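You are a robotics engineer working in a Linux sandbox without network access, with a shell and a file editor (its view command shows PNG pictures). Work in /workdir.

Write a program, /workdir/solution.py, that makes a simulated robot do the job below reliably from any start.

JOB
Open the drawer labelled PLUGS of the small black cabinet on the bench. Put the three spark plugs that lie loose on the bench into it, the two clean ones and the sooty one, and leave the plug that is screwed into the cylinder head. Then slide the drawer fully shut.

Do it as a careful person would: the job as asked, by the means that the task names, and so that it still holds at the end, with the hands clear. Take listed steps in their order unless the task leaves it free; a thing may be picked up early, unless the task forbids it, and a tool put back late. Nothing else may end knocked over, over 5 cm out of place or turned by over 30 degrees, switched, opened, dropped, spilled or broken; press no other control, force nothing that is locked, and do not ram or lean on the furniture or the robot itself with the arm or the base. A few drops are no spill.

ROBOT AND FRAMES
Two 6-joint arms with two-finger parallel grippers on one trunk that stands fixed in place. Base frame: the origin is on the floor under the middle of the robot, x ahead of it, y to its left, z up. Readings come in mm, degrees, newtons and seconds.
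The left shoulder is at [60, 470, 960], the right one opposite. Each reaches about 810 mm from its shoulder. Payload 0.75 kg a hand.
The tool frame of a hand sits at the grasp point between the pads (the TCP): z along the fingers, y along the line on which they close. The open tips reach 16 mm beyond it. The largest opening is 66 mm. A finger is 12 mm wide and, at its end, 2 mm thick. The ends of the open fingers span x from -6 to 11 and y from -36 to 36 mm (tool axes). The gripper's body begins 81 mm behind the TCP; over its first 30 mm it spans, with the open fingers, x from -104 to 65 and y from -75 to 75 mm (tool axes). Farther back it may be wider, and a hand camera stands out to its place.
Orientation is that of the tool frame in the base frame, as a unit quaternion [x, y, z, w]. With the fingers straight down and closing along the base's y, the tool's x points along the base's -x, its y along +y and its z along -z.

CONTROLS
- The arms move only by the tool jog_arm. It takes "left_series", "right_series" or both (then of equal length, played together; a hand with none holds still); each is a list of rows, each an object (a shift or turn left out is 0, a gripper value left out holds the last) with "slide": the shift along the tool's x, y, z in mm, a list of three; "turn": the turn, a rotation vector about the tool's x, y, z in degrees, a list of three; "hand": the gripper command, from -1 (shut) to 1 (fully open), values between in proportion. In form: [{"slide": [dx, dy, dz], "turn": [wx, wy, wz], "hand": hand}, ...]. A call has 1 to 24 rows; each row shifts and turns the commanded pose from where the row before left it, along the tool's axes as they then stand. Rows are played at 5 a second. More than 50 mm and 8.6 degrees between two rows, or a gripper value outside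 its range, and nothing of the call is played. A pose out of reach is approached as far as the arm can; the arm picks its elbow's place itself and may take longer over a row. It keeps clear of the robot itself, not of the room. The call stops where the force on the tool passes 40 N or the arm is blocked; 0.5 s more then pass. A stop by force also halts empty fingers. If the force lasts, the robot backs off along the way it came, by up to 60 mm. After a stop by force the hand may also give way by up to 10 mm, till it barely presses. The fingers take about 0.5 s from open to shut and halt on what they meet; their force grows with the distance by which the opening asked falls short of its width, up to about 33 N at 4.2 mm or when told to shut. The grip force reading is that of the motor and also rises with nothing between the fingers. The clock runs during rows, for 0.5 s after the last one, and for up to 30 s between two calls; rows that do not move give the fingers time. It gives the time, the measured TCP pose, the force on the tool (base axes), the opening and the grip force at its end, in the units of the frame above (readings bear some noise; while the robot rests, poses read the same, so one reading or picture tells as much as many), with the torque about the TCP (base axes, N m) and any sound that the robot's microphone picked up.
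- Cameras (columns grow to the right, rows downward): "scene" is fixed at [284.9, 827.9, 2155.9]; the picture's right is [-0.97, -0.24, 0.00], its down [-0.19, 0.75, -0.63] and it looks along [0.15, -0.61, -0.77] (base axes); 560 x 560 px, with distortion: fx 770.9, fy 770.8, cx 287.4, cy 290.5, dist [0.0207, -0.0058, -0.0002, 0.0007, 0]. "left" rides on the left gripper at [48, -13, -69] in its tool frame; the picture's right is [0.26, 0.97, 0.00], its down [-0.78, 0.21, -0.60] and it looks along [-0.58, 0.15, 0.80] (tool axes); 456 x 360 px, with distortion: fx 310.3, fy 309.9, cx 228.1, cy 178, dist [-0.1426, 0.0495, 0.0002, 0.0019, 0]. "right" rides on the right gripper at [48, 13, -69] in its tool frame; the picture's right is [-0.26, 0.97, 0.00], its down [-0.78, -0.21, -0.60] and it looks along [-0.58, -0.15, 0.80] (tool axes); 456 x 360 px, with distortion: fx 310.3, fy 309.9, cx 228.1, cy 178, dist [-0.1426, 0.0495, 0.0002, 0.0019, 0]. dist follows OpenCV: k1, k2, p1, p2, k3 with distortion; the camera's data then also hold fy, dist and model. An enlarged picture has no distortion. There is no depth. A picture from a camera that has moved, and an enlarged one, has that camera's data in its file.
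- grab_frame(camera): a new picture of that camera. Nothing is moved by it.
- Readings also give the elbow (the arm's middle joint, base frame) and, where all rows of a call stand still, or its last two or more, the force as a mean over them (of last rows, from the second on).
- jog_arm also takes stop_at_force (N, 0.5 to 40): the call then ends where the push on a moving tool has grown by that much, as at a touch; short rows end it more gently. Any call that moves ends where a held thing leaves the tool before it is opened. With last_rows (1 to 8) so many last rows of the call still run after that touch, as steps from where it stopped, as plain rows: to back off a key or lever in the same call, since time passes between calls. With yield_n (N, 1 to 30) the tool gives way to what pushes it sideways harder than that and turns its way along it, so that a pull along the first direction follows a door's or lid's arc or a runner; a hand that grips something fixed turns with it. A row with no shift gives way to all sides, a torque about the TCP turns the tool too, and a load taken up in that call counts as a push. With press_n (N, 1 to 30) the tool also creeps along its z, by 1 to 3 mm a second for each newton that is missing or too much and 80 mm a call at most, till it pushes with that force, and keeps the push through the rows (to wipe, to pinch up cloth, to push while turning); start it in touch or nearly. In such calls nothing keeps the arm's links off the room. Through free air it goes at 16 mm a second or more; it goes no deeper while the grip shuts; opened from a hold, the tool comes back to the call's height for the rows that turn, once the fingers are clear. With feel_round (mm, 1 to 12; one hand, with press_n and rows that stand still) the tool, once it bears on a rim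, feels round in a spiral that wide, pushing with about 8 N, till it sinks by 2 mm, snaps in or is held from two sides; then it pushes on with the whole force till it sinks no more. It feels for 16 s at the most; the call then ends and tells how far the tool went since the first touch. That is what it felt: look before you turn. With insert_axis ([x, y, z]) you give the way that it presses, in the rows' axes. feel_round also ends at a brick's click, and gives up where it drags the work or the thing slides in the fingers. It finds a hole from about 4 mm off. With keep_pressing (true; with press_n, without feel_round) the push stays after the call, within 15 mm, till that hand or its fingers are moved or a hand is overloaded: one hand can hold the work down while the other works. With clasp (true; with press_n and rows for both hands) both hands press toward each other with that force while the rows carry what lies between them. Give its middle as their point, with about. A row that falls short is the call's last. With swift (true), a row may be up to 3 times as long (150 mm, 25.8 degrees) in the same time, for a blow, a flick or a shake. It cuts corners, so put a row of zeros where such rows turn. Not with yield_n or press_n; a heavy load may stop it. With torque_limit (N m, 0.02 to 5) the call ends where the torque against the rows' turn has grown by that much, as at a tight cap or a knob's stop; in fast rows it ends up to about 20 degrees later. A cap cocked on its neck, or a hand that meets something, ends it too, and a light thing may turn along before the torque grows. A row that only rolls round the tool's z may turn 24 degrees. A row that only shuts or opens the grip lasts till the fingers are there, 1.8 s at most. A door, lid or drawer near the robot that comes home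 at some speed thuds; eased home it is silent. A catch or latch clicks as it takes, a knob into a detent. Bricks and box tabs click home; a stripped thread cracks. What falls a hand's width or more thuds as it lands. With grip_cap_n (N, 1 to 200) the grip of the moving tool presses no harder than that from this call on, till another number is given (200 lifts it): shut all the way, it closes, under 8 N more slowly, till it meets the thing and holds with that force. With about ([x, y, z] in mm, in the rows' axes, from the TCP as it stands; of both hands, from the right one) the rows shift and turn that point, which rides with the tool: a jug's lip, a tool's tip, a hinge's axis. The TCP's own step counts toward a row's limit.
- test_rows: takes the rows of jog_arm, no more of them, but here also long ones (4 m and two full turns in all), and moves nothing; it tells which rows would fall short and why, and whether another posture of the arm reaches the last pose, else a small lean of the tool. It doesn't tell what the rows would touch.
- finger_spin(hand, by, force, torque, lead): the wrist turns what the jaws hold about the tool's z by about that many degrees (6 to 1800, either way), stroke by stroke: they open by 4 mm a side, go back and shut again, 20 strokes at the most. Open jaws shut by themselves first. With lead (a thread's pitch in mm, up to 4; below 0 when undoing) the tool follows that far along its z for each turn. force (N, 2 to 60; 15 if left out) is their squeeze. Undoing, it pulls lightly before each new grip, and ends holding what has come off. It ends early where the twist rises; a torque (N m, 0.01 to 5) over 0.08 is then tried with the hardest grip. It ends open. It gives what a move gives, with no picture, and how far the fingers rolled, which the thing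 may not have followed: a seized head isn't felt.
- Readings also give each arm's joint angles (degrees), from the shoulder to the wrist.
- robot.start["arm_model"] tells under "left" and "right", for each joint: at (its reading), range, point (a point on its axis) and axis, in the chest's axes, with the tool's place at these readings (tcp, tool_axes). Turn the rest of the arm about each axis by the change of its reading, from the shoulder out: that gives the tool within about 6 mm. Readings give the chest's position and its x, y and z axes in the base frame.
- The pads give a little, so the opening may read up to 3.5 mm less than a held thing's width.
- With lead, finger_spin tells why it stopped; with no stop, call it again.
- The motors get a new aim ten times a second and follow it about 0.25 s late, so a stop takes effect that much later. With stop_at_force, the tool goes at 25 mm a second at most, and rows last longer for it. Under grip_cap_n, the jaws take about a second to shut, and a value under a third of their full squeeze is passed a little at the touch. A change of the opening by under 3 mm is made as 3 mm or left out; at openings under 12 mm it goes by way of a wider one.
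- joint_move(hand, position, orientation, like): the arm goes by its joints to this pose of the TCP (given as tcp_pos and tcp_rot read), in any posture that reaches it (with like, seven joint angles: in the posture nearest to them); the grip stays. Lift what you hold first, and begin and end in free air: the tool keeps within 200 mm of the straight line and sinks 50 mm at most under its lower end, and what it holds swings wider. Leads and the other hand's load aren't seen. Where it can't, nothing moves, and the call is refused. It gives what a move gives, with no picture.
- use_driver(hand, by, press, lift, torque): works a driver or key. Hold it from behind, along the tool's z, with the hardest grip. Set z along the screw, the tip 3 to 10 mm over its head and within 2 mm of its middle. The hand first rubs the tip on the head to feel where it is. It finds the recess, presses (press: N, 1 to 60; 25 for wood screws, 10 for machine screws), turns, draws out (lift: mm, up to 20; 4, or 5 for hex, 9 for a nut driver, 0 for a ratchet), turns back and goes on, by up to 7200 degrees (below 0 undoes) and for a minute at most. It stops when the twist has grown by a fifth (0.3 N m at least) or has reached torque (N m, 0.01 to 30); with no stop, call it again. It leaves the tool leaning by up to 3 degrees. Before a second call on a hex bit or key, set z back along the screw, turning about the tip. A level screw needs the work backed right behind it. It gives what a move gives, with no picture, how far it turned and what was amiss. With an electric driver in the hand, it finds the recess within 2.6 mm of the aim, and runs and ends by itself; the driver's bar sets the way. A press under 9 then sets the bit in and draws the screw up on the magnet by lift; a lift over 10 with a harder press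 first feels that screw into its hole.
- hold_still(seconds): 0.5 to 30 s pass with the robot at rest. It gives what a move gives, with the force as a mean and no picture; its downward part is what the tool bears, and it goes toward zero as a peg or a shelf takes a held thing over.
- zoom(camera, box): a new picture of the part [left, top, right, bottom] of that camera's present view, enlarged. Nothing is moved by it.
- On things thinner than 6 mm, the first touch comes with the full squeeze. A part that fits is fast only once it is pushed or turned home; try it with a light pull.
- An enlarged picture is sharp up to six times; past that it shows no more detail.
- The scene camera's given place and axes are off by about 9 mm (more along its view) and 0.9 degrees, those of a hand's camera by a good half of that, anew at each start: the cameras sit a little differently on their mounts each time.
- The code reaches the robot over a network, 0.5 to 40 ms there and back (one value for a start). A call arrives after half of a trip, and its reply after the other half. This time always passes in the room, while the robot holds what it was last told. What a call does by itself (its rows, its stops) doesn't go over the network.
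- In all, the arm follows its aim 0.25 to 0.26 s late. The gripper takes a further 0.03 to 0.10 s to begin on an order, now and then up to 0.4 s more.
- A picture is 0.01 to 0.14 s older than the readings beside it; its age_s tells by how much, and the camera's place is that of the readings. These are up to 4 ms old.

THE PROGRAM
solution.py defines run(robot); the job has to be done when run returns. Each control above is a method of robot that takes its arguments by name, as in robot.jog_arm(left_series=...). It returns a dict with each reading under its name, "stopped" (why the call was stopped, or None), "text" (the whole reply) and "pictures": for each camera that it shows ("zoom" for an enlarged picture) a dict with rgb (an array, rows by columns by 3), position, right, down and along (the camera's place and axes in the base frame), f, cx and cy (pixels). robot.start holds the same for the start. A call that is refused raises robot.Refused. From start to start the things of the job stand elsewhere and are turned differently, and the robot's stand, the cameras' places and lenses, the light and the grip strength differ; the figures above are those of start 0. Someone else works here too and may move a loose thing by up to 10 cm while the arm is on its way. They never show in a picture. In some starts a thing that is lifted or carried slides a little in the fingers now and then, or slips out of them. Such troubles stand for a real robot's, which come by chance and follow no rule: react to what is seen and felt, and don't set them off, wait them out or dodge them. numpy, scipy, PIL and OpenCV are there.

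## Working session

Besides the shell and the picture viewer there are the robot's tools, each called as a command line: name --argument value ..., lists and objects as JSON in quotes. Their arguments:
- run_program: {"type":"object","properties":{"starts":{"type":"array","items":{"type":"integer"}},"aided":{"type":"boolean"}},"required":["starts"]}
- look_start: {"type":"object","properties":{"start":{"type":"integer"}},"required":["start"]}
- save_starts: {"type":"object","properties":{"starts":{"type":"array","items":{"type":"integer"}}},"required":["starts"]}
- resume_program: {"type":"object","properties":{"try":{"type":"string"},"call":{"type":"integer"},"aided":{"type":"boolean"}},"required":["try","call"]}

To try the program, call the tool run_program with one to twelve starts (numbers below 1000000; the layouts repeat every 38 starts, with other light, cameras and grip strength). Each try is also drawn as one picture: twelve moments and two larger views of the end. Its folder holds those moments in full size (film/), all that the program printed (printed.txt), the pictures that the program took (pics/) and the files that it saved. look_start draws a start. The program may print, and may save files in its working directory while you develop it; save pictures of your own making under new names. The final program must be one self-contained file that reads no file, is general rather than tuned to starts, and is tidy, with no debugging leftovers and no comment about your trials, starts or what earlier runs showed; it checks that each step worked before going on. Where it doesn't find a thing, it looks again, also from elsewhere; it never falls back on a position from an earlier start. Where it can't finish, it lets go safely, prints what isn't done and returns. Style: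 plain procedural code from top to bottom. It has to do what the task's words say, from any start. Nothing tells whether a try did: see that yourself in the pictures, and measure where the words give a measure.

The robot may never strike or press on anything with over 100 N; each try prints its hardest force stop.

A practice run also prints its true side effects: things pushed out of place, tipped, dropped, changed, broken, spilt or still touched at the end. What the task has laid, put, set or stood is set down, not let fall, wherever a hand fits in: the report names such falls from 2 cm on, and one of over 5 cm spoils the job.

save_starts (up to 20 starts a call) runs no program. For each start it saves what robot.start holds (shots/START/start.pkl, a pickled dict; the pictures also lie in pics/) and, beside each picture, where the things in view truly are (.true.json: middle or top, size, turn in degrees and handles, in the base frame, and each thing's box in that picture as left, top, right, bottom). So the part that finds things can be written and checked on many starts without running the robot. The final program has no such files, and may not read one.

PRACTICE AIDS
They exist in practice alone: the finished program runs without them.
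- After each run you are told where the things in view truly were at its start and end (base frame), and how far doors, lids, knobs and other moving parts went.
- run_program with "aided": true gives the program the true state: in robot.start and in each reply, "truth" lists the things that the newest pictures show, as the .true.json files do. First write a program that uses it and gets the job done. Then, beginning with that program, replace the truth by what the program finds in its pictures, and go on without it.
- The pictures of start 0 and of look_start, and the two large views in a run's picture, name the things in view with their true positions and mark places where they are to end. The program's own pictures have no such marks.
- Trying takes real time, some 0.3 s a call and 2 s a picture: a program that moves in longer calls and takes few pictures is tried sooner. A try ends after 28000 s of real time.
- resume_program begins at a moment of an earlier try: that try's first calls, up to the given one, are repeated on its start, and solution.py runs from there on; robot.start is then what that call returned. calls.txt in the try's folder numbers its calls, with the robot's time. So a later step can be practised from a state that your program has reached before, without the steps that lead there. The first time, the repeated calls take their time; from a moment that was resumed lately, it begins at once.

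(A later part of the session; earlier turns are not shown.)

```bash
cd /workdir/dev && cat p4_move.py p5_see.py
```

```text
# ---------------------------------------------------------------- moving

def note(job, reply):
    """Take over the readings of a reply."""
    for arm in job.arms.values():
        axes = Rotation.from_quat(reply[arm.name + '_tcp_rot']).as_matrix()
        arm.q = inverse(arm.shoulder, np.array(reply[arm.name + '_tcp_pos'], float), axes)[0]
        arm.width = reply[arm.name + '_grip_width']


def lag(arm, q, way):
    """How far the soft joints rest from their command, by weight and by friction against `way`."""
    load = .012 * np.linalg.norm((forward(arm.shoulder, q)[0] - arm.shoulder)[:2])
    return np.radians([0, .19 * load, 0, 0, 0, 0] - way * [.12, .14 * load, .3, .15, .15, .2])


def play(job, arm, rows, **options):
    """Play rows; returns why they were stopped, or None."""
    for first in range(0, len(rows), 24):
        reply = job.robot.jog_arm(**{arm.name + '_series': rows[first:first + 24]}, **options)
        note(job, reply)
        if reply['stopped']:
            arm.aim, arm.trim = arm.q.copy(), np.zeros(6)
            return reply['stopped']
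    return None


def rows_to(arm, aim, step):
    """Rows that take the commanded joints straight to `aim`."""
    for count in range(1, 400):
        tcp, axes, _ = forward(arm.shoulder, np.linspace(arm.aim, aim, count + 1))
        slides = apply(flip(axes[:-1]), np.diff(tcp, axis=0))
        turns = np.degrees(Rotation.from_matrix(flip(axes[:-1]) @ axes[1:]).as_rotvec())
        if np.linalg.norm(slides, axis=1).max() < step and np.linalg.norm(turns, axis=1).max() < 8:
            break
    arm.aim = aim
    return [{'slide': s.tolist(), 'turn': t.tolist()} for s, t in zip(slides, turns)]


def follow(job, arm, path, step=35., rest=1):
    """Take the joints through the readings in `path`, at up to `step` mm a row."""
    rows, last = [], arm.q
    for goal in path:
        way = np.where(np.abs(goal - last) > np.radians(.1), np.sign(goal - last), arm.way)
        for q in (last + (goal - last) * min(1, .03 / (np.abs(goal - last).max() + 1e-9)), goal):
            aim = q - lag(arm, q, way) + arm.trim
            if np.abs(aim - arm.aim).max() > 1e-6:
                rows += rows_to(arm, aim, step)
        arm.way, last = way, goal
    stopped = play(job, arm, rows + [{'slide': [0, 0, 0]}] * rest)
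    if stopped:
        raise Trouble(f'the {arm.name} arm {stopped}')


def aimed(arm):
    """The joint readings that the present command would give in free air."""
    return arm.aim - arm.trim + lag(arm, arm.q, arm.way)


def shortfall(arm, goal):
    return tool_pose(arm, goal)[0] - tool_pose(arm, arm.q)[0]


def settle(job, arm, goal, tolerance=2.):
    """In free air, work off what the joints fall short of `goal`."""
    for _ in range(6):
        arm.trim = arm.aim - arm.q + lag(arm, arm.q, arm.way)
        if np.linalg.norm(shortfall(arm, goal)) < tolerance:
            return
        follow(job, arm, [goal])


def set_fingers(job, arm, width, **options):
    row = {'hand': 2 * width / OPENING - 1}
    play(job, arm, [row, row, row], **options)
    arm.asked = width


def line(arm, q, shift, spacing=12.):
    """Joint readings along a straight shift of the tool from q, and whether all are in reach."""
    tcp, axes, _ = tool_pose(arm, q)
    parts = np.linspace(0, 1, int(np.linalg.norm(shift) / spacing) + 2)[1:]
    path, ok = joints_for(arm, tcp + parts[:, None] * shift, np.broadcast_to(axes, (len(parts), 3, 3)))
    return path, ok.all()


# ---------------------------------------------------------------- pictures

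def picture_axes(picture):
    axes = np.column_stack([picture['right'], picture['down'], picture['along']])
    return Rotation.from_matrix(axes).as_matrix()


def take_view(job, arm, box=None):
    """A picture of the hand's camera without distortion, or an enlarged part of it."""
    if box is None:
        picture = job.robot.grab_frame(camera=arm.name)['pictures'][arm.name]
    else:
        picture = job.robot.zoom(camera=arm.name, box=box)['pictures']['zoom']
    return make_view(arm, picture)


def make_view(arm, picture):
    f, centre, rgb = picture['f'], np.array([picture['cx'], picture['cy']]), picture['rgb']
    if 'dist' in picture:
        given = np.array([[f, 0, centre[0]], [0, picture['fy'], centre[1]], [0, 0, 1]])
        plain = np.array([[f, 0, centre[0]], [0, f, centre[1]], [0, 0, 1]])
        maps = cv2.initUndistortRectifyMap(given, np.array(picture['dist'], float), None, plain,
                                           rgb.shape[1::-1], cv2.CV_32FC1)
        rgb = cv2.remap(rgb, *maps, cv2.INTER_CUBIC, borderMode=cv2.BORDER_REPLICATE)
    axes = picture_axes(picture) @ arm.lens_axes.T
    q = inverse(arm.shoulder, np.array(picture['position']) - axes @ arm.lens, axes)[0]
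    view = SimpleNamespace(arm=arm, q=q, rgb=rgb, f=f, centre=centre, width=arm.width)
    view.eye, view.axes = camera_pose(arm, q)
    return view


def project(view, points, pose=None):
    eye, axes = pose or (view.eye, view.axes)
    local = (points - eye) @ axes
    return local[..., :2] / np.maximum(local[..., 2:], 1e-3) * view.f + view.centre


def rays(view, pixels, axes=None):
    local = np.concatenate([(pixels - view.centre) / view.f, np.ones(pixels.shape[:-1] + (1,))], -1)
    return local @ (view.axes if axes is None else axes).T


def sample(image, pixels):
    return map_coordinates(image, [pixels[..., 1], pixels[..., 0]], order=1, mode='nearest')


# ---------------------------------------------------------------- the labels

def sharpen_quad(grey, quad):
    """Move a bright quadrilateral's sides onto its edges; None unless these are straight."""
    lines, across = [], np.arange(-2.5, 2.6, .25)
    for a, b in zip(quad, np.roll(quad, -1, 0)):
        normal = unit([b[1] - a[1], a[0] - b[0]])
        normal *= np.sign(normal @ (a - quad.mean(0)))
        base = a + np.linspace(.15, .85, 14)[:, None] * (b - a)
        profile = sample(grey, base[:, None] + across[:, None] * normal)
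        fall = profile[:, :-2] - profile[:, 2:]
        fall = np.maximum(fall - .4 * fall.max(1, keepdims=True), 0) + 1e-6
        edge = base + ((fall * across[1:-1]).sum(1) / fall.sum(1))[:, None] * normal
        dx, dy, x, y = cv2.fitLine(edge.astype(np.float32), cv2.DIST_HUBER, .3, .01, .01).ravel()
        lines.append(np.array([dy, -dx, dx * y - dy * x], float))
        if np.abs(edge @ lines[-1][:2] + lines[-1][2]).max() > 1:
            return None
    corners = np.cross(np.roll(lines, 1, 0), lines)
    if np.abs(corners[:, 2]).min() < .1:
        return None
    corners = corners[:, :2] / corners[:, 2:]
    return corners if cv2.isContourConvex(corners.astype(np.float32)) else None


def bright_quads(view):
    """Bright quadrilaterals, each clockwise from the corner that is top left in the room."""
    grey = view.rgb.astype(np.float32).mean(2)
    white = cv2.GaussianBlur(view.rgb.min(2), (0, 0), .6)
    limit = np.array(grey.shape[::-1]) - 4
    quads = []
    for level in range(48, 250, 12):
        for contour in cv2.findContours(np.uint8(white > level), cv2.RETR_LIST, cv2.CHAIN_APPROX_NONE)[0]:
            area = -cv2.contourArea(contour, True)
            if not 120 < area < .2 * grey.size:
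                continue
            hull = cv2.convexHull(contour)
            if area < .7 * cv2.contourArea(hull) or len(hull) < 4:
                continue
            quad = cv2.approxPolyN(hull, 4, ensure_convex=True).reshape(-1, 2).astype(np.float32)
            if (len(quad) != 4 or cv2.contourArea(hull) < .9 * cv2.contourArea(quad) or quad.min() < 3
                    or (quad > limit).any() or np.linalg.norm(quad - np.roll(quad, 1, 0), axis=1).min() < 5
                    or any(np.linalg.norm(quad.mean(0) - other.mean(0)) < 4 for other in quads)):
                continue
            for _ in range(2):
                quad = quad if quad is None else sharpen_quad(grey, quad.astype(float))
            if quad is None:
                continue
            if cv2.contourArea(quad.astype(np.float32), True) < 0:
                quad = quad[::-1]
            ahead = rays(view, quad)
            if ahead[:, 0].min() > .05:
                left = ahead[:, 1] / ahead[:, 0]
                first = np.argmax([np.roll(left, -k) @ [1, -1, -1, 1] for k in range(4)])
                quads.append(np.roll(quad, -first, 0))
    return quads


def grow_grid(view, seed, quads):
    """Labels that form a grid with the seed, by cell, and the camera's pose in the seed's frame."""
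    ahead = rays(view, seed)
    face = ahead[:, 1:] / ahead[:, :1]
    depth = 2 * LABEL_SIZE[0] / np.linalg.norm(face.T @ [1, -1, -1, 1])
    if not .6 < depth * (face[:, 1] @ [1, 1, -1, -1]) / 2 / LABEL_SIZE[1] < 1.6:
        return {}, None
    cells, guess = {(0, 0): seed}, np.r_[-depth, -depth * face.mean(0), 0, 0, 0]
    while True:
        points = np.vstack([label_corners(cell) for cell in cells])
        pixels = np.vstack(list(cells.values()))
        fit = least_squares(lambda v: np.r_[(project(view, points, (v[:3], spin(v[3:]) @ view.axes))
                                             - pixels).ravel(), 4 * v[3:]], guess)
        guess, eye, axes = fit.x, fit.x[:3], spin(fit.x[3:]) @ view.axes
        slack = (14, 5) if len(cells) < 3 else (5, 2.5)
        fitting = []
        for quad in quads:
            ahead = rays(view, quad, axes)
            corners = eye - ahead * eye[0] / ahead[:, :1]
            cell = tuple(int(v) for v in np.round(-corners[:, 1:].mean(0) / PITCH))
            miss = corners - label_corners(cell)
            if (cell not in cells and np.ptp(list(cells) + [cell], axis=0).max() < 3
                    and np.abs(miss.mean(0)).max() < slack[0] and np.abs(miss - miss.mean(0)).max() < slack[1]):
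                fitting.append((np.abs(miss).max(), cell, quad))
        if not fitting:
            return (cells, (eye, axes)) if np.sqrt(np.mean(fit.fun**2)) < .8 else ({}, None)
        _, cell, cells[cell] = min(fitting, key=lambda entry: entry[0])


def find_grid(view):
    """The largest grid of labels in a view, and the cabinet frame that its cell (0, 0) would give."""
    quads = bright_quads(view)
    cells, pose = {}, None
    for seed in quads:
        if not any(seed is quad for quad in cells.values()):
            cells, pose = max((cells, pose), grow_grid(view, seed, quads), key=lambda grid: len(grid[0]))
    if len(cells) < 3:
        return {}, None
    heading = view.axes @ pose[1].T
    yaw = np.arctan2(heading[1, 0] - heading[0, 1], heading[0, 0] + heading[1, 1])
    return cells, np.r_[view.eye - turn(2, yaw) @ pose[0], yaw]


def calibrate(job):
    """Fit the cabinet's pose and both arms' errors to all labels seen so far."""
    arms = list(job.arms.values())

    def misfit(v):
        errors = {arm.name: v[4 + 15 * i:19 + 15 * i] * ERROR_SPREAD for i, arm in enumerate(arms)}
        parts = [v[4:]]
        for view, points, pixels in job.sights:
            pose = camera_pose(view.arm, view.q, errors[view.arm.name])
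            miss = (project(view, from_cabinet(v[:4], points), pose) - pixels).ravel()
            parts.append(miss / (1 + miss**2)**.25 * 2 / np.sqrt(len(points)))
        return np.concatenate(parts)

    guess = np.concatenate([job.cabinet] + [arm.error / ERROR_SPREAD for arm in arms])
    best = least_squares(misfit, guess, x_scale=np.r_[5, 5, 5, .01, np.ones(30)]).x
    job.cabinet = best[:4]
    for i, arm in enumerate(arms):
        arm.error = best[4 + 15 * i:19 + 15 * i] * ERROR_SPREAD
    for view, _, _ in job.sights:
        view.eye, view.axes = camera_pose(view.arm, view.q)


def add_sight(job, view):
    """Keep the labels in this view for the calibration; returns whether there were enough."""
    cells, frame = find_grid(view)
    if not cells:
        return False
    offset = -to_cabinet(job.cabinet, frame[:3])[1:] / PITCH
    cells = {tuple(int(v) for v in np.round(cell + offset)): quad for cell, quad in cells.items()}
    if np.abs(offset - np.round(offset)).max() > .42 or any(cell not in GRID for cell in cells):
        return False
    job.sights.append((view, np.vstack([label_corners(cell) for cell in cells]), np.vstack(list(cells.values()))))
    for cell, quad in cells.items():
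        job.lettering.setdefault(cell, []).append(straighten_label(view, quad))
    return True


def straighten_label(view, quad):
    frame = np.float32([[0, 0], [160, 0], [160, 40], [0, 40]]) - .5
    warp = cv2.getPerspectiveTransform(quad.astype(np.float32), frame)
    return cv2.warpPerspective(view.rgb.astype(np.float32).mean(2), warp, (160, 40), flags=cv2.INTER_CUBIC)


def ink_pattern(ink):
    """Lettering cropped to its extent and scaled to a fixed size, for comparison."""
    rows, columns = (np.flatnonzero(total > .3 * total.mean()) for total in (ink.sum(1), ink.sum(0)))
    pattern = cv2.resize(ink[rows[0]:rows[-1] + 1, columns[0]:columns[-1] + 1], (100, 20), interpolation=cv2.INTER_AREA)
    pattern = cv2.GaussianBlur(pattern, (0, 0), 1.2).ravel()
    return unit(pattern - pattern.mean())


def likeness(labels, word):
    """How much the straightened pictures of one label look like the word, up to 1."""
    grey = np.mean(labels, 0)[2:-2, 3:-3]
    paper, black = np.percentile(grey, [85, 3])
    seen = np.clip((paper - grey) / (paper - black + 1e-6) - .3, 0, 1) + 1e-9
    drawn = np.zeros((120, 120 * len(word)), np.uint8)
    cv2.putText(drawn, word, (20, 100), cv2.FONT_HERSHEY_SIMPLEX, 3.5, 255, 14)
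    return ink_pattern(seen) @ ink_pattern(np.float32(drawn))
```

```bash
cd /workdir/dev && cat p5b_plug.py p6_cab.py
```

```text
# ---------------------------------------------------------------- seeing plugs

def heading(yaw):
    return turn(2, yaw)[..., 0]


def lattice(*axes):
    return np.array(list(product(*axes)), float)


def in_sight(job, eyes, targets):
    """Whether the cabinet leaves the way free between camera places and targets."""
    eyes, targets = to_cabinet(job.cabinet, eyes), to_cabinet(job.cabinet, targets)
    free = True
    for low, high in furniture(job, job.out):
        a, b = ((corner - eyes) / (targets - eyes + 1e-9) for corner in (low, high))
        free = free & (np.maximum(np.minimum(a, b).max(-1), 0) > np.minimum(np.maximum(a, b).min(-1), .98))
    return free


def in_picture(arm, q, width, points):
    """Whether points lie in the hand camera's picture, clear of the fingers."""
    eye, axes = camera_pose(arm, q)
    local = (points - eye[..., None, :]) @ axes
    free = (np.abs(local[..., :2]) < local[..., 2:] * HALF_VIEW).all(-1)
    centres, radii = hand_balls(arm, width)
    fingers = (centres[:FINGER_COUNT] - arm.lens - arm.error[9:12]) @ arm.lens_axes
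    cover = np.arcsin(np.minimum((radii[:FINGER_COUNT] + 2) / np.linalg.norm(fingers, axis=1), 1))
    return free & (unit(local) @ unit(fingers).T < np.cos(cover)).all(-1)


def shows(job, arm, q, width, points):
    return in_picture(arm, q, width, points) & in_sight(job, camera_pose(arm, q)[0][..., None, :], points)


def log_colours(view):
    return np.log(cv2.GaussianBlur(view.rgb.astype(np.float32), (0, 0), .7) + 12)


def plug_ends(plug, extra=0.):
    return plug.place + np.array([[-24 - extra], [10], [44 + extra]]) * heading(plug.yaw)


def outline_fit(view, colours, poses, height):
    """How well lying plugs at these poses (x, y, yaw) explain the picture: ceramic, metal, calm around."""
    place = np.c_[poses[:, :2], np.full(len(poses), height)][:, None, None]
    along = heading(poses[:, 2])[:, None, None]
    across = unit(np.cross(along, place - view.eye))
    place = place + 4 * np.cross(along, across)
    inner, outer = OUTLINE[:, :2], OUTLINE[:, 2:]
    points = np.stack([inner, outer, outer + 4 * unit(outer - inner)])
    points = np.concatenate([points, points * [1, -1]], 1)
    pixels = project(view, place + points[..., :1] * along + points[..., 1:] * across).astype(np.float32)
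    pixels = pixels.reshape(len(poses), -1, 2)
    seen = cv2.remap(colours, pixels, None, cv2.INTER_LINEAR, borderMode=cv2.BORDER_REPLICATE)
    inside, outside, beyond = np.moveaxis(seen.reshape(len(poses), 3, -1, 3), 1, 0)
    white = np.tile((inner[:, 0] > 9) & (inner[:, 0] < 42), 2)
    ceramic = np.tanh((inside.min(-1) - outside.min(-1))[:, white] / .4)
    metal = np.tanh(np.abs(inside - outside).max(-1)[:, ~white] / .3)
    unrest = np.tanh(np.abs(beyond - outside).max(-1) / .4)
    return ceramic.mean(1), metal.mean(1), unrest.mean(1), np.sort(ceramic, 1)[:, :5].mean(1)


def white_bars(view, colours, low, high, height):
    """Poses (x, y, yaw) of the most ceramic-like streaks on the level plane within these bounds."""
    xs, ys = (np.arange(a - 30, b + 30, 2.) for a, b in zip(low, high))
    points = np.stack(np.broadcast_arrays(xs, ys[:, None], height), -1)
    plane = cv2.remap(colours.min(2), project(view, points).astype(np.float32), None, cv2.INTER_LINEAR,
                      borderMode=cv2.BORDER_REPLICATE)
    yaws, responses = np.arange(12) * np.pi / 12, []
    for yaw in yaws:
        s, u = np.moveaxis(2 * np.mgrid[-11:12, -11:12][::-1].transpose(1, 2, 0) @ turn(2, yaw)[:2, :2], -1, 0)
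        bars = [np.float32(np.exp(-(s / 14)**4 - ((u - offset) / 3)**2)) for offset in (0, -12, 12)]
        middle, *flanks = (cv2.filter2D(plane, -1, bar / bar.sum()) for bar in bars)
        responses.append(middle - np.maximum(*flanks))
    best = np.max(responses, 0)
    rows, columns = np.nonzero((best > .15) & (best == cv2.dilate(best, np.ones((7, 7)))))
    order = np.argsort(-best[rows, columns])
    return np.c_[xs[columns], ys[rows], yaws[np.argmax(responses, 0)[rows, columns]]][order]


def plugs_in_view(job, view, low, high, height):
    """The plugs that lie wholly in view at this height, within these bounds of the base frame."""
    colours = log_colours(view)
    bars = white_bars(view, colours, low, high, height)
    bars = bars[shows(job, view.arm, view.q, view.width, np.c_[bars[:, :2], np.full(len(bars), height)])]
    found = []
    for (x, y, yaw), half_turn in product(bars[:25], (0, np.pi)):
        middle, yaw = np.array([x, y]), yaw + half_turn
        for reach in ((24, 3, .2), (4, 1.5, .07), (1.5, .6, .025)):
            steps = lattice(*(np.linspace(-r, r, n) for r, n in zip(reach, (13 if reach[0] > 9 else 5, 5, 5))))
            middles = middle + steps[:, :2] @ turn(2, yaw)[:2, :2].T
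            poses = np.c_[middles - 25 * heading(yaw + steps[:, 2])[:, :2], yaw + steps[:, 2]]
            ceramic, metal, unrest, weak = outline_fit(view, colours, poses, height)
            score = ceramic + metal - unrest
            i = score.argmax()
            middle, yaw = middles[i], poses[i, 2]
        plug = SimpleNamespace(place=np.r_[poses[i, :2], height], yaw=yaw, score=score[i], parts=(ceramic[i], metal[i], unrest[i], weak[i]))
        ends = plug_ends(plug)
        if (plug.score > PLUG_SCORE and weak[i] > PLUG_WEAK and (ends[1, :2] > low).all() and (ends[1, :2] < high).all()
                and shows(job, view.arm, view.q, view.width, ends).all()):
            found.append(plug)
    plugs = []
    for plug in sorted(found, key=lambda plug: -plug.score):
        if all(plug_gap(plug.place, plug.yaw, other) > 6 for other in plugs):
            plugs.append(plug)
    return plugs


def axis_distance(points, plug):
    """Distance from points to a plug's axis."""
    along = heading(plug.yaw)
    nearest = plug.place + np.clip((points - plug.place) @ along, -22, 42)[..., None] * along
    return np.linalg.norm(points - nearest, axis=-1)


def plug_gap(place, yaw, other):
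    """Distance between the axes of plugs lying at these poses and another one."""
    points = place[..., None, :] + np.linspace(-22, 42, 9)[:, None] * heading(yaw)[..., None, :]
    return axis_distance(points, other).min(-1)


# ---------------------------------------------------------------- getting about

def travel(job, arm, goal):
    """Bring an arm to the joint readings `goal`, after the other one has made room."""
    for other in job.arms.values():
        if other is not arm and not other.parked:
            park(job, other)
    path = route(job, arm, goal)
    if path is None:
        raise Trouble(f'there is no free way for the {arm.name} arm')
    arm.parked = False
    follow(job, arm, path, step=35 if arm.held is None else 22, rest=2)


def park(job, arm):
    path = route(job, arm, arm.home)
    if path is None:
        raise Trouble(f'there is no free way back for the {arm.name} arm')
    follow(job, arm, path)
    arm.parked = True


def descend(job, arm, q, back):
    """From the place that lies `back` from q, go straight to q; errors are worked off just before it."""
    near = line(arm, q, 10 * unit(back))[0][-1]
    follow(job, arm, [*line(arm, near, back - 10 * unit(back))[0][-2::-1], near], step=12)
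    settle(job, arm, near, 1.5)
    follow(job, arm, [q], step=5, rest=2)


def approach(job, arm, q, back):
    above = line(arm, q, back)[0][-1]
    travel(job, arm, above)
    settle(job, arm, above, 3)
    descend(job, arm, q, back)


def withdraw(job, arm, shift):
    follow(job, arm, line(arm, arm.q, shift)[0], step=15)


def effort(arm, choices):
    return np.linalg.norm((choices - arm.q) * [2, 2, 2, 1, 1, .6], axis=1)


def viewpoints(job, arm, target, eyes, margin=30.):
    """Joint readings, nearest first, from which the camera at one of `eyes` has the target above its fingers."""
    eyes = np.repeat(eyes[in_sight(job, eyes, target)], 12, axis=0)
    sight = unit(arm.lens_axes @ [0, -.24, 1])
    side = unit(np.cross(sight, [0, 1, 0]))
    ahead = unit(target - eyes)
    across = unit(np.cross(ahead, [.01, 1, .02]))
    rolls = turn(0, np.arange(len(eyes)) % 12 * np.pi / 6)
    axes = np.stack([ahead, across, np.cross(ahead, across)], -1) @ rolls @ np.array([sight, side, np.cross(sight, side)])
    q, ok = joints_for(arm, eyes - axes @ arm.lens, axes)
    q = q[ok]
    q = q[clearance(job, arm, q) > margin]
    return q[np.argsort(effort(arm, q))]


def look_from(job, arm, choices):
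    """Go to the first of these joint readings that has a free way, and take a picture."""
    for q in choices[:4]:
        if route(job, arm, q) is not None:
            travel(job, arm, q)
            return take_view(job, arm)
    return None


def views_from(job, arm, choices, worth, count=3):
    """Pictures from up to so many of these joint readings: the most promising first, and each from a new place."""
    choices = choices[np.argsort(-worth, kind='stable')]
    for _ in range(count + 6):
        if not len(choices) or not count:
            return
        q, eyes = choices[0], camera_pose(arm, choices)[0]
        if route(job, arm, q) is None:
            choices = choices[np.abs(choices - q).max(1) > .3]
            continue
        choices, count = choices[np.linalg.norm(eyes - eyes[0], axis=1) > 45], count - 1
        travel(job, arm, q)
        yield take_view(job, arm)


# ---------------------------------------------------------------- the cabinet

def find_cabinet(job):
    """Look along the bench, from outside it, until all rows and columns of labels are in one picture."""
    for name, side in SEARCH:
        arm = job.arms[name]
        height = arm.shoulder[2]
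        target = np.array([600, side, height + 60])
        for _ in range(3):
            eyes = lattice((170, 210, 250), target[1] + np.arange(-200, 201, 50), height + np.array([130, 190]))
            eyes = eyes[np.argsort(np.abs(eyes[:, 1] - target[1]), kind='stable')]
            choices = [viewpoints(job, arm, target, eyes[:count]) for count in (18, len(eyes))]
            view = look_from(job, arm, np.vstack(choices))
            cells, frame = find_grid(view) if view else ({}, None)
            if not cells:
                break
            low, high = np.min(list(cells), 0), np.max(list(cells), 0)
            if (high - low == 2).all():
                job.cabinet, job.keep_out = np.r_[from_cabinet(frame, label_place(low)), frame[3]], CLUTTER_BOX
                add_sight(job, view)
                calibrate(job)
                return
            target = from_cabinet(frame, label_place((low + high) / 2))
    raise Trouble('the cabinet was not found')


def survey_cabinet(job, arm):
    """Look at the labels from very different postures, which brings out the arm's errors."""
    eyes = lattice((-290, -240, -190), np.arange(-306, 95, 50), (-70, -10, 50, 110))
    weights = np.array([4, 3, 3, 1.2, 2, .7])
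    visited = [view.q for view, _, _ in job.sights if view.arm is arm]
    for _ in range(11):
        choices = viewpoints(job, arm, from_cabinet(job.cabinet, label_place((1, 1))), from_cabinet(job.cabinet, eyes), 40)
        choices = choices[np.abs(choices[:, 3]) < 2]
        if visited:
            novelty = np.min([np.linalg.norm((choices - q) * weights, axis=1) for q in visited], 0)
            choices = choices[np.argsort(-novelty, kind='stable')]
        visited += list(choices[:1])
        view = look_from(job, arm, choices)
        if view and add_sight(job, view):
            calibrate(job)
        if sum(seen.arm is arm for seen, _, _ in job.sights) >= 7:
            return
    raise Trouble(f'the {arm.name} camera could not measure the cabinet')


def choose_drawer(job):
    """Read the labels and take the one that says what the job names."""
    scores = sorted((likeness(labels, DRAWER_NAME), cell) for cell, labels in job.lettering.items())
    if scores[-1][0] < .65 or scores[-1][0] - scores[-2][0] < .15:
        raise Trouble(f'no label reads {DRAWER_NAME}')
    job.cell = scores[-1][1]
```

```bash
cd /workdir/dev && cat p7_plan.py p9_exp.py harness.py
```

```text
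# ---------------------------------------------------------------- planning grasps

def plug_balls(place, along):
    """Centres of the balls that cover a plug whose hexagon is at `place`."""
    return place[..., None, :] + PLUG_BALLS[:, :1] * along[..., None, :]


def plug_room(job, place, along, corners):
    balls = to_cabinet(job.cabinet, plug_balls(place, along))
    return (box_distance(balls, corners) - PLUG_BALLS[:, 1]).min(-1)


def grasp_frame(grasp):
    """TCP and tool axes of a grasp in the plug's frame, whose x runs from hexagon to terminal."""
    axes = turn(1, np.pi + grasp[..., 1]) @ turn(2, grasp[..., 2])
    return grasp[..., :1] * [1, 0, 0] - axes @ PINCH, axes


def stretch_cost(arm, tcp, axes):
    far = np.linalg.norm(tcp - axes[..., 2] * WRIST_TO_TCP - arm.shoulder, axis=-1)
    return .08 * np.maximum(far - 570, 0)


def hand_room(job, arm, q, width, out, plugs):
    """The least gap between a hand at work and the cabinet, the bench or other plugs."""
    room = []
    for part in np.array_split(q, len(q) // 3000 + 1):
        centres, radii = arm_balls(job, arm, part, width)
        gaps = box_distance(centres, boxes(job, out))
        for plug in plugs:
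            gaps = np.minimum(gaps, axis_distance(from_cabinet(job.cabinet, centres), plug) - 10)
        gaps[:, FINGER_COUNT:] = np.minimum(gaps, centres[..., 2] - BENCH_Z)[:, FINGER_COUNT:] - 3
        room.append((gaps - radii).min(-1))
    return np.concatenate(room)


def room_cost(room, least):
    return np.where(room > least, .7 * np.maximum(12 - room, 0), np.inf)


def bench_grasps(job, arm, places, yaws, out, others, twists):
    """For plugs lying at these places, and each grasp: its least cost and the joint readings for it.

    The hand may be rolled about the plug, or skewed to it so that the closing fingers turn it."""
    shape = len(places), len(GRASPS), len(twists)
    spot, kind, twist = (index.ravel() for index in np.indices(shape))
    roll, skew = twists[twist].T
    pinch = places[spot] + GRASPS[kind, :1] * heading(yaws[spot])
    along = heading(yaws[spot] + skew)
    axes = turn(2, yaws[spot] + skew) @ turn(0, roll) @ grasp_frame(GRASPS)[1][kind]
    tips, radii = hand_balls(arm, PICK_WIDTH)
    raised = np.maximum((radii - axes[:, 2] @ (tips - PINCH).T).max(-1) - PLUG_HEIGHT, 0)
    tcp = pinch - axes @ PINCH + raised[:, None] * UP
    (q, ok), (above, ok_above) = (joints_for(arm, tcp - axes[..., 2] * back, axes) for back in (0, STAND_OFF))
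    ok = np.flatnonzero(ok & ok_above & (raised < 3.5))
    turned = plug_room(job, (pinch - GRASPS[kind, :1] * along)[ok], along[ok], furniture(job, out))
    ok = ok[(turned > 0) | (skew[ok] == 0)]
    room = np.minimum(hand_room(job, arm, q[ok], PICK_WIDTH, out, others),
                      hand_room(job, arm, above[ok], PICK_WIDTH, out, others) - 3)
    cost = np.full(len(spot), np.inf)
    cost[ok] = room_cost(room, 2) + stretch_cost(arm, tcp[ok], axes[ok])
    cost = (cost + (GRASPS[kind, 1] / .55)**2 + (roll / .2)**2 + (skew / .12)**2 + raised).reshape(shape)
    best = cost.argmin(-1)[..., None]
    return cost.min(-1), np.take_along_axis(q.reshape(*shape, 6), best[..., None], -2)[..., 0, :]


def drawer_poses(job, out):
    """Ways to stand a plug on its thread end in the drawer so that it sinks to lie on the floor."""
    turns = lattice(np.radians(np.arange(0, 360, 10)), np.radians([17, 26, 35, 44]), np.radians([0, 14, -14, 28, -28]))
    feet = lattice(np.linspace(15, out - 12, 8), np.linspace(-34, 34, 7), DRAWER_FLOOR + np.array([1, 7, 13]))
    tops = feet + 76 * heading(turns[:, :1])
    which, foot = np.nonzero((np.abs(tops[..., 1]) < 41) & (tops[..., 0] > 9) & (tops[..., 0] < out + 15))
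    yaw, tilt, roll = turns[which].T + [[job.cabinet[3]], [0], [0]]
    hover = feet[foot, 2] - DRAWER_FLOOR
    foot = from_cabinet(job.cabinet, feet[foot] + label_place(job.cell, out))
    frame = turn(2, yaw) @ turn(1, -tilt) @ turn(0, roll)
    place = foot + 26.5 * frame[..., 0] + 7.2 * np.cos(tilt)[:, None] * UP
    lying = foot + 26.5 * heading(yaw) + (PLUG_HEIGHT - hover)[:, None] * UP
    fall = (place + 13 * frame[..., 0] - lying)[:, 2]
    walls = furniture(job, out)[:-1]
    room = np.min([plug_room(job, place + rise * UP, frame[..., 0], walls) for rise in (0, 25, 50)], 0)
    cost = room_cost(room + 2, 6) + (fall / 14)**3 + hover / 4 + (roll / .3)**2
    for plug in job.inside:
        gap = (axis_distance(plug_balls(place, frame[..., 0]), plug) - PLUG_BALLS[:, 1]).min(-1) - 9
        cost += np.where(gap > 0, .7 * np.maximum(20 - plug_gap(lying, yaw, plug), 0), np.inf)
    keep = np.argsort(cost)[:np.sum(cost < 36)]
    return cost[keep], place[keep], frame[keep], lying[keep], yaw[keep]


def drawer_puts(job, arm, out, poses):
    """For each grasp: the least cost of putting a plug into the drawer, the joint readings and where it will lie."""
    base, place, frame, lying, yaw = poses
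    puts = []
    for kind, (tcp, axes) in enumerate(zip(*grasp_frame(GRASPS))):
        tcp, axes = place + frame @ tcp, frame @ axes
        (q, ok), (above, ok_above) = (joints_for(arm, tcp + rise * UP, axes) for rise in (0, PUT_RISE))
        ok = np.flatnonzero(ok & ok_above)
        room = np.minimum(hand_room(job, arm, q[ok], RELEASE_WIDTH, out, job.inside),
                          hand_room(job, arm, (q + above)[ok] / 2, RELEASE_WIDTH, out, []))
        cost = np.full(len(base), np.inf)
        cost[ok] = base[ok] + room_cost(room, 3) + stretch_cost(arm, tcp[ok] + PUT_RISE * UP, axes[ok])
        i = cost.argmin()
        puts.append(SimpleNamespace(kind=kind, cost=cost[i], q=q[i], place=lying[i], yaw=yaw[i], final=True))
    return puts


def relay_spots(job):
    """Places before the cabinet where a plug can be laid down and taken anew, with the grasps of both arms."""
    poses = lattice((-95, -70), np.arange(-400, 361, 40), np.radians(np.arange(0, 360, 22.5)))
    yaws = poses[:, 2] + job.cabinet[3]
    places = from_cabinet(job.cabinet, np.c_[poses[:, :2], np.full(len(poses), BENCH_Z + PLUG_HEIGHT)])
    places -= 11 * heading(yaws)
    grasps = {name: bench_grasps(job, arm, places, yaws, DRAWER_TRAVEL, [], SQUARE) for name, arm in job.arms.items()}
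    return places, yaws, grasps


def destinations(job, others):
    """For each arm, where it can put a plug with each grasp, and what the rest of the way into the drawer costs."""
    out = job.out if job.out > DRAWER_TRAVEL - 15 else DRAWER_TRAVEL
    poses = drawer_poses(job, out)
    puts = {name: drawer_puts(job, arm, out, poses) for name, arm in job.arms.items()}
    places, yaws, grasps = job.spots
    crowding = sum((np.maximum(110 - plug_gap(places, yaws, plug), 0) / 12)**2 for plug in others)
    finish = {name: np.array([put.cost for put in puts[name]]) for name in HANDS}
    for _ in range(2):
        onward = RELAY_COST + crowding + np.min([grasps[name][0] + finish[name] for name in HANDS], (0, 2))
        relay = {name: grasps[name][0] + onward[:, None] for name in HANDS}
        finish = {name: np.minimum(finish[name], relay[name].min(0)) for name in HANDS}
    return {name: puts[name] + [SimpleNamespace(kind=kind, cost=relay[name][i, kind], q=grasps[name][1][i, kind],
                                                place=places[i], yaw=yaws[i], final=False)
                                for kind, i in enumerate(relay[name].argmin(0))] for name in HANDS}


def plan_move(job, plug, out, goals):
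    """The cheapest way to take this plug with the drawer `out`: cost, arm, joint readings and destination."""
    others = [other for other in job.plugs if other is not plug]
    moves = []
    for name, arm in job.arms.items():
        cost, q = bench_grasps(job, arm, plug.place[None], np.array([plug.yaw]), out, others, TWISTED)
        moves += [SimpleNamespace(cost=cost[0, goal.kind] + goal.cost, arm=arm, q=q[0, goal.kind], goal=goal)
                  for goal in goals[name] if out > 5 or not goal.final]
    return min(moves, key=lambda move: move.cost)


FINGER_BALLS = [(-.5, 1, 14.5, 2), (6, 1, 14.5, 2), (-2, 2, 8, 3.5), (7, 2, 8, 3.5), (-4, 4, 0, 5), (8, 4, 0, 5),
                (-6, 7, -10, 7), (9, 7, -10, 7), (-9, 10, -21, 10), (10, 10, -21, 10), (-13, 14, -34, 13),
                (12, 14, -34, 13), (-17, 17, -49, 15), (13, 17, -49, 15), (0, 18, -64, 18)]
BODY_BALLS = [(0, y, -84, 22) for y in (-64, -38, -13, 13, 38, 64)] + [
    (-10, 0, -112, 32), (-50, 0, -120, 18), (-82, -8, -113, 30), (-82, 8, -113, 30), (-5, 0, -152, 40)]
CAMERA_BALLS = [(3, 0, -12, 16), (-18, 0, -16, 10)]
CLUTTER_BOX = ([140, -2000, BENCH_Z], [2000, 2000, BENCH_Z + 230])
DRAWER_BOXES = [([0, -51, -35.5], [3.5, 51, 20]), ([0, -49, -33], [145, -46.5, 13]), ([0, 46.5, -33], [145, 49, 13]),
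                ([0, -49, -33], [145, 49, -30.3])]
SAFE_DEPTH = 110
SEARCH = [('right', -130), ('left', 130), ('right', -380), ('left', 380)]
DRAWER_NAME = 'PLUGS'
FINGERTIP = np.array([2.5, 0, 16])

def make_arm(start, name):
    model, picture = start['arm_model'][name], start['pictures'][name]
    axes = Rotation.from_matrix(np.transpose(model['tool_axes'])).as_matrix()
    return SimpleNamespace(name=name, shoulder=np.add(start['chest position'], model['point'][1]),
                           lens=axes.T @ (picture['position'] - np.array(start[name + '_tcp_pos'])),
                           lens_axes=axes.T @ picture_axes(picture), error=np.zeros(15), way=np.zeros(6),
                           asked=OPENING, held=None, parked=True)

def make_job(robot):
    job = SimpleNamespace(robot=robot, arms={name: make_arm(robot.start, name) for name in HANDS},
                          sights=[], lettering={}, cell=(0, 0), out=0.)
    note(job, robot.start)
    for arm in job.arms.values():
        arm.home, arm.aim, arm.trim = arm.q.copy(), arm.q.copy(), np.zeros(6)
    job.cabinet = np.array([2000., 0, job.arms['left'].shoulder[2] + 130, 0])
    job.keep_out = ([-1560, -2000, -1000], [0, 2000, 100])
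    return job

PLUG_BALLS = np.array([(-27, 3), (-19, 7.5), (-11, 7.5), (-3, 10), (3, 10), (14, 7), (25, 7), (36, 6.5), (49, 2.5)])
PLUG_HEIGHT = 9.5
PINCH = np.array([2.5, 0, 8.5])
GRASPS = np.array(list(product((21, 31), np.radians(np.arange(-45, 46, 11.25)), (0, np.pi))))
SQUARE = np.radians([(0, 0), (8, 0), (-8, 0), (15, 0), (-15, 0)])
TWISTED = np.radians(list(product((0, 8, -8, 15, -15), (0, 15, -15, 30, -30, 42, -42))))
PICK_WIDTH = 34.
RELEASE_WIDTH = 24.
STAND_OFF = 60.
PUT_RISE = 65.
FINGER_COUNT = 2 * len(FINGER_BALLS)
HALF_VIEW = np.array([.70, .55])
PLUG_SCORE = 1.1
PLUG_WEAK = .6
OUTLINE = np.array([(s, r - 1.8, s, r + 1.8) for s, r in [(-23, 7.2), (-19, 7.2), (-15, 7.2), (-12, 7.2), (-6, 10), (-2, 10), (2, 10), (6, 10),
    (13, 6.5), (17, 6.5), (21, 6.5), (25, 6.2), (29, 5.8), (33, 5.8), (37, 5.5), (46, 2.4), (49, 2.4)]]
    + [(-24.5, 4, -29, 5), (-6.5, 8.8, -11, 9.3), (6.5, 8.5, 11, 9), (39, 3, 44, 5), (40, 2.5, 45, 4.5)])
RELAY_COST = 12.
BENCH_AREA = np.array([[-165., -540.], [145., 540.]])
CERAMIC_WIDTH = (8.5, 13.5)
HARDEST_LAG = 30.


# ---- development harness (not part of the final program)
import pickle as _pickle, traceback as _tb, time as _time
_run = run
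class _Proxy:
    def __init__(self, robot):
        self._r = robot; self.start = robot.start; self.Refused = robot.Refused; self.log = [('start', {}, robot.start)]
    def __getattr__(self, name):
        def call(**kw):
            r = getattr(self._r, name)(**kw)
            self.log.append((name, kw, {k: v for k, v in r.items() if k != 'text'}))
            return r
        return call
def run(robot):
    np.set_printoptions(suppress=True, linewidth=170, precision=2)
    p = _Proxy(robot)
    try:
        _run(p)
    except Exception:
        print(_tb.format_exc()[-1500:])
    _pickle.dump(p.log, open('log.pkl', 'wb'))
    job = p.__dict__.get('job')
    if job:
        views = []
        for tag, v, cab, out, n in job.views:
            d = dict(vars(v)); d['arm'] = v.arm.name; d['cab'] = cab; d['out'] = out
            d['truth'] = [t for t in p.log[n - 1][2].get('truth', []) if t['name'].endswith('spark plug')]
            views.append((tag, d))
        _pickle.dump((views, job.cabinet, {n: vars(a) for n, a in job.arms.items()}), open('views.pkl', 'wb'))
```

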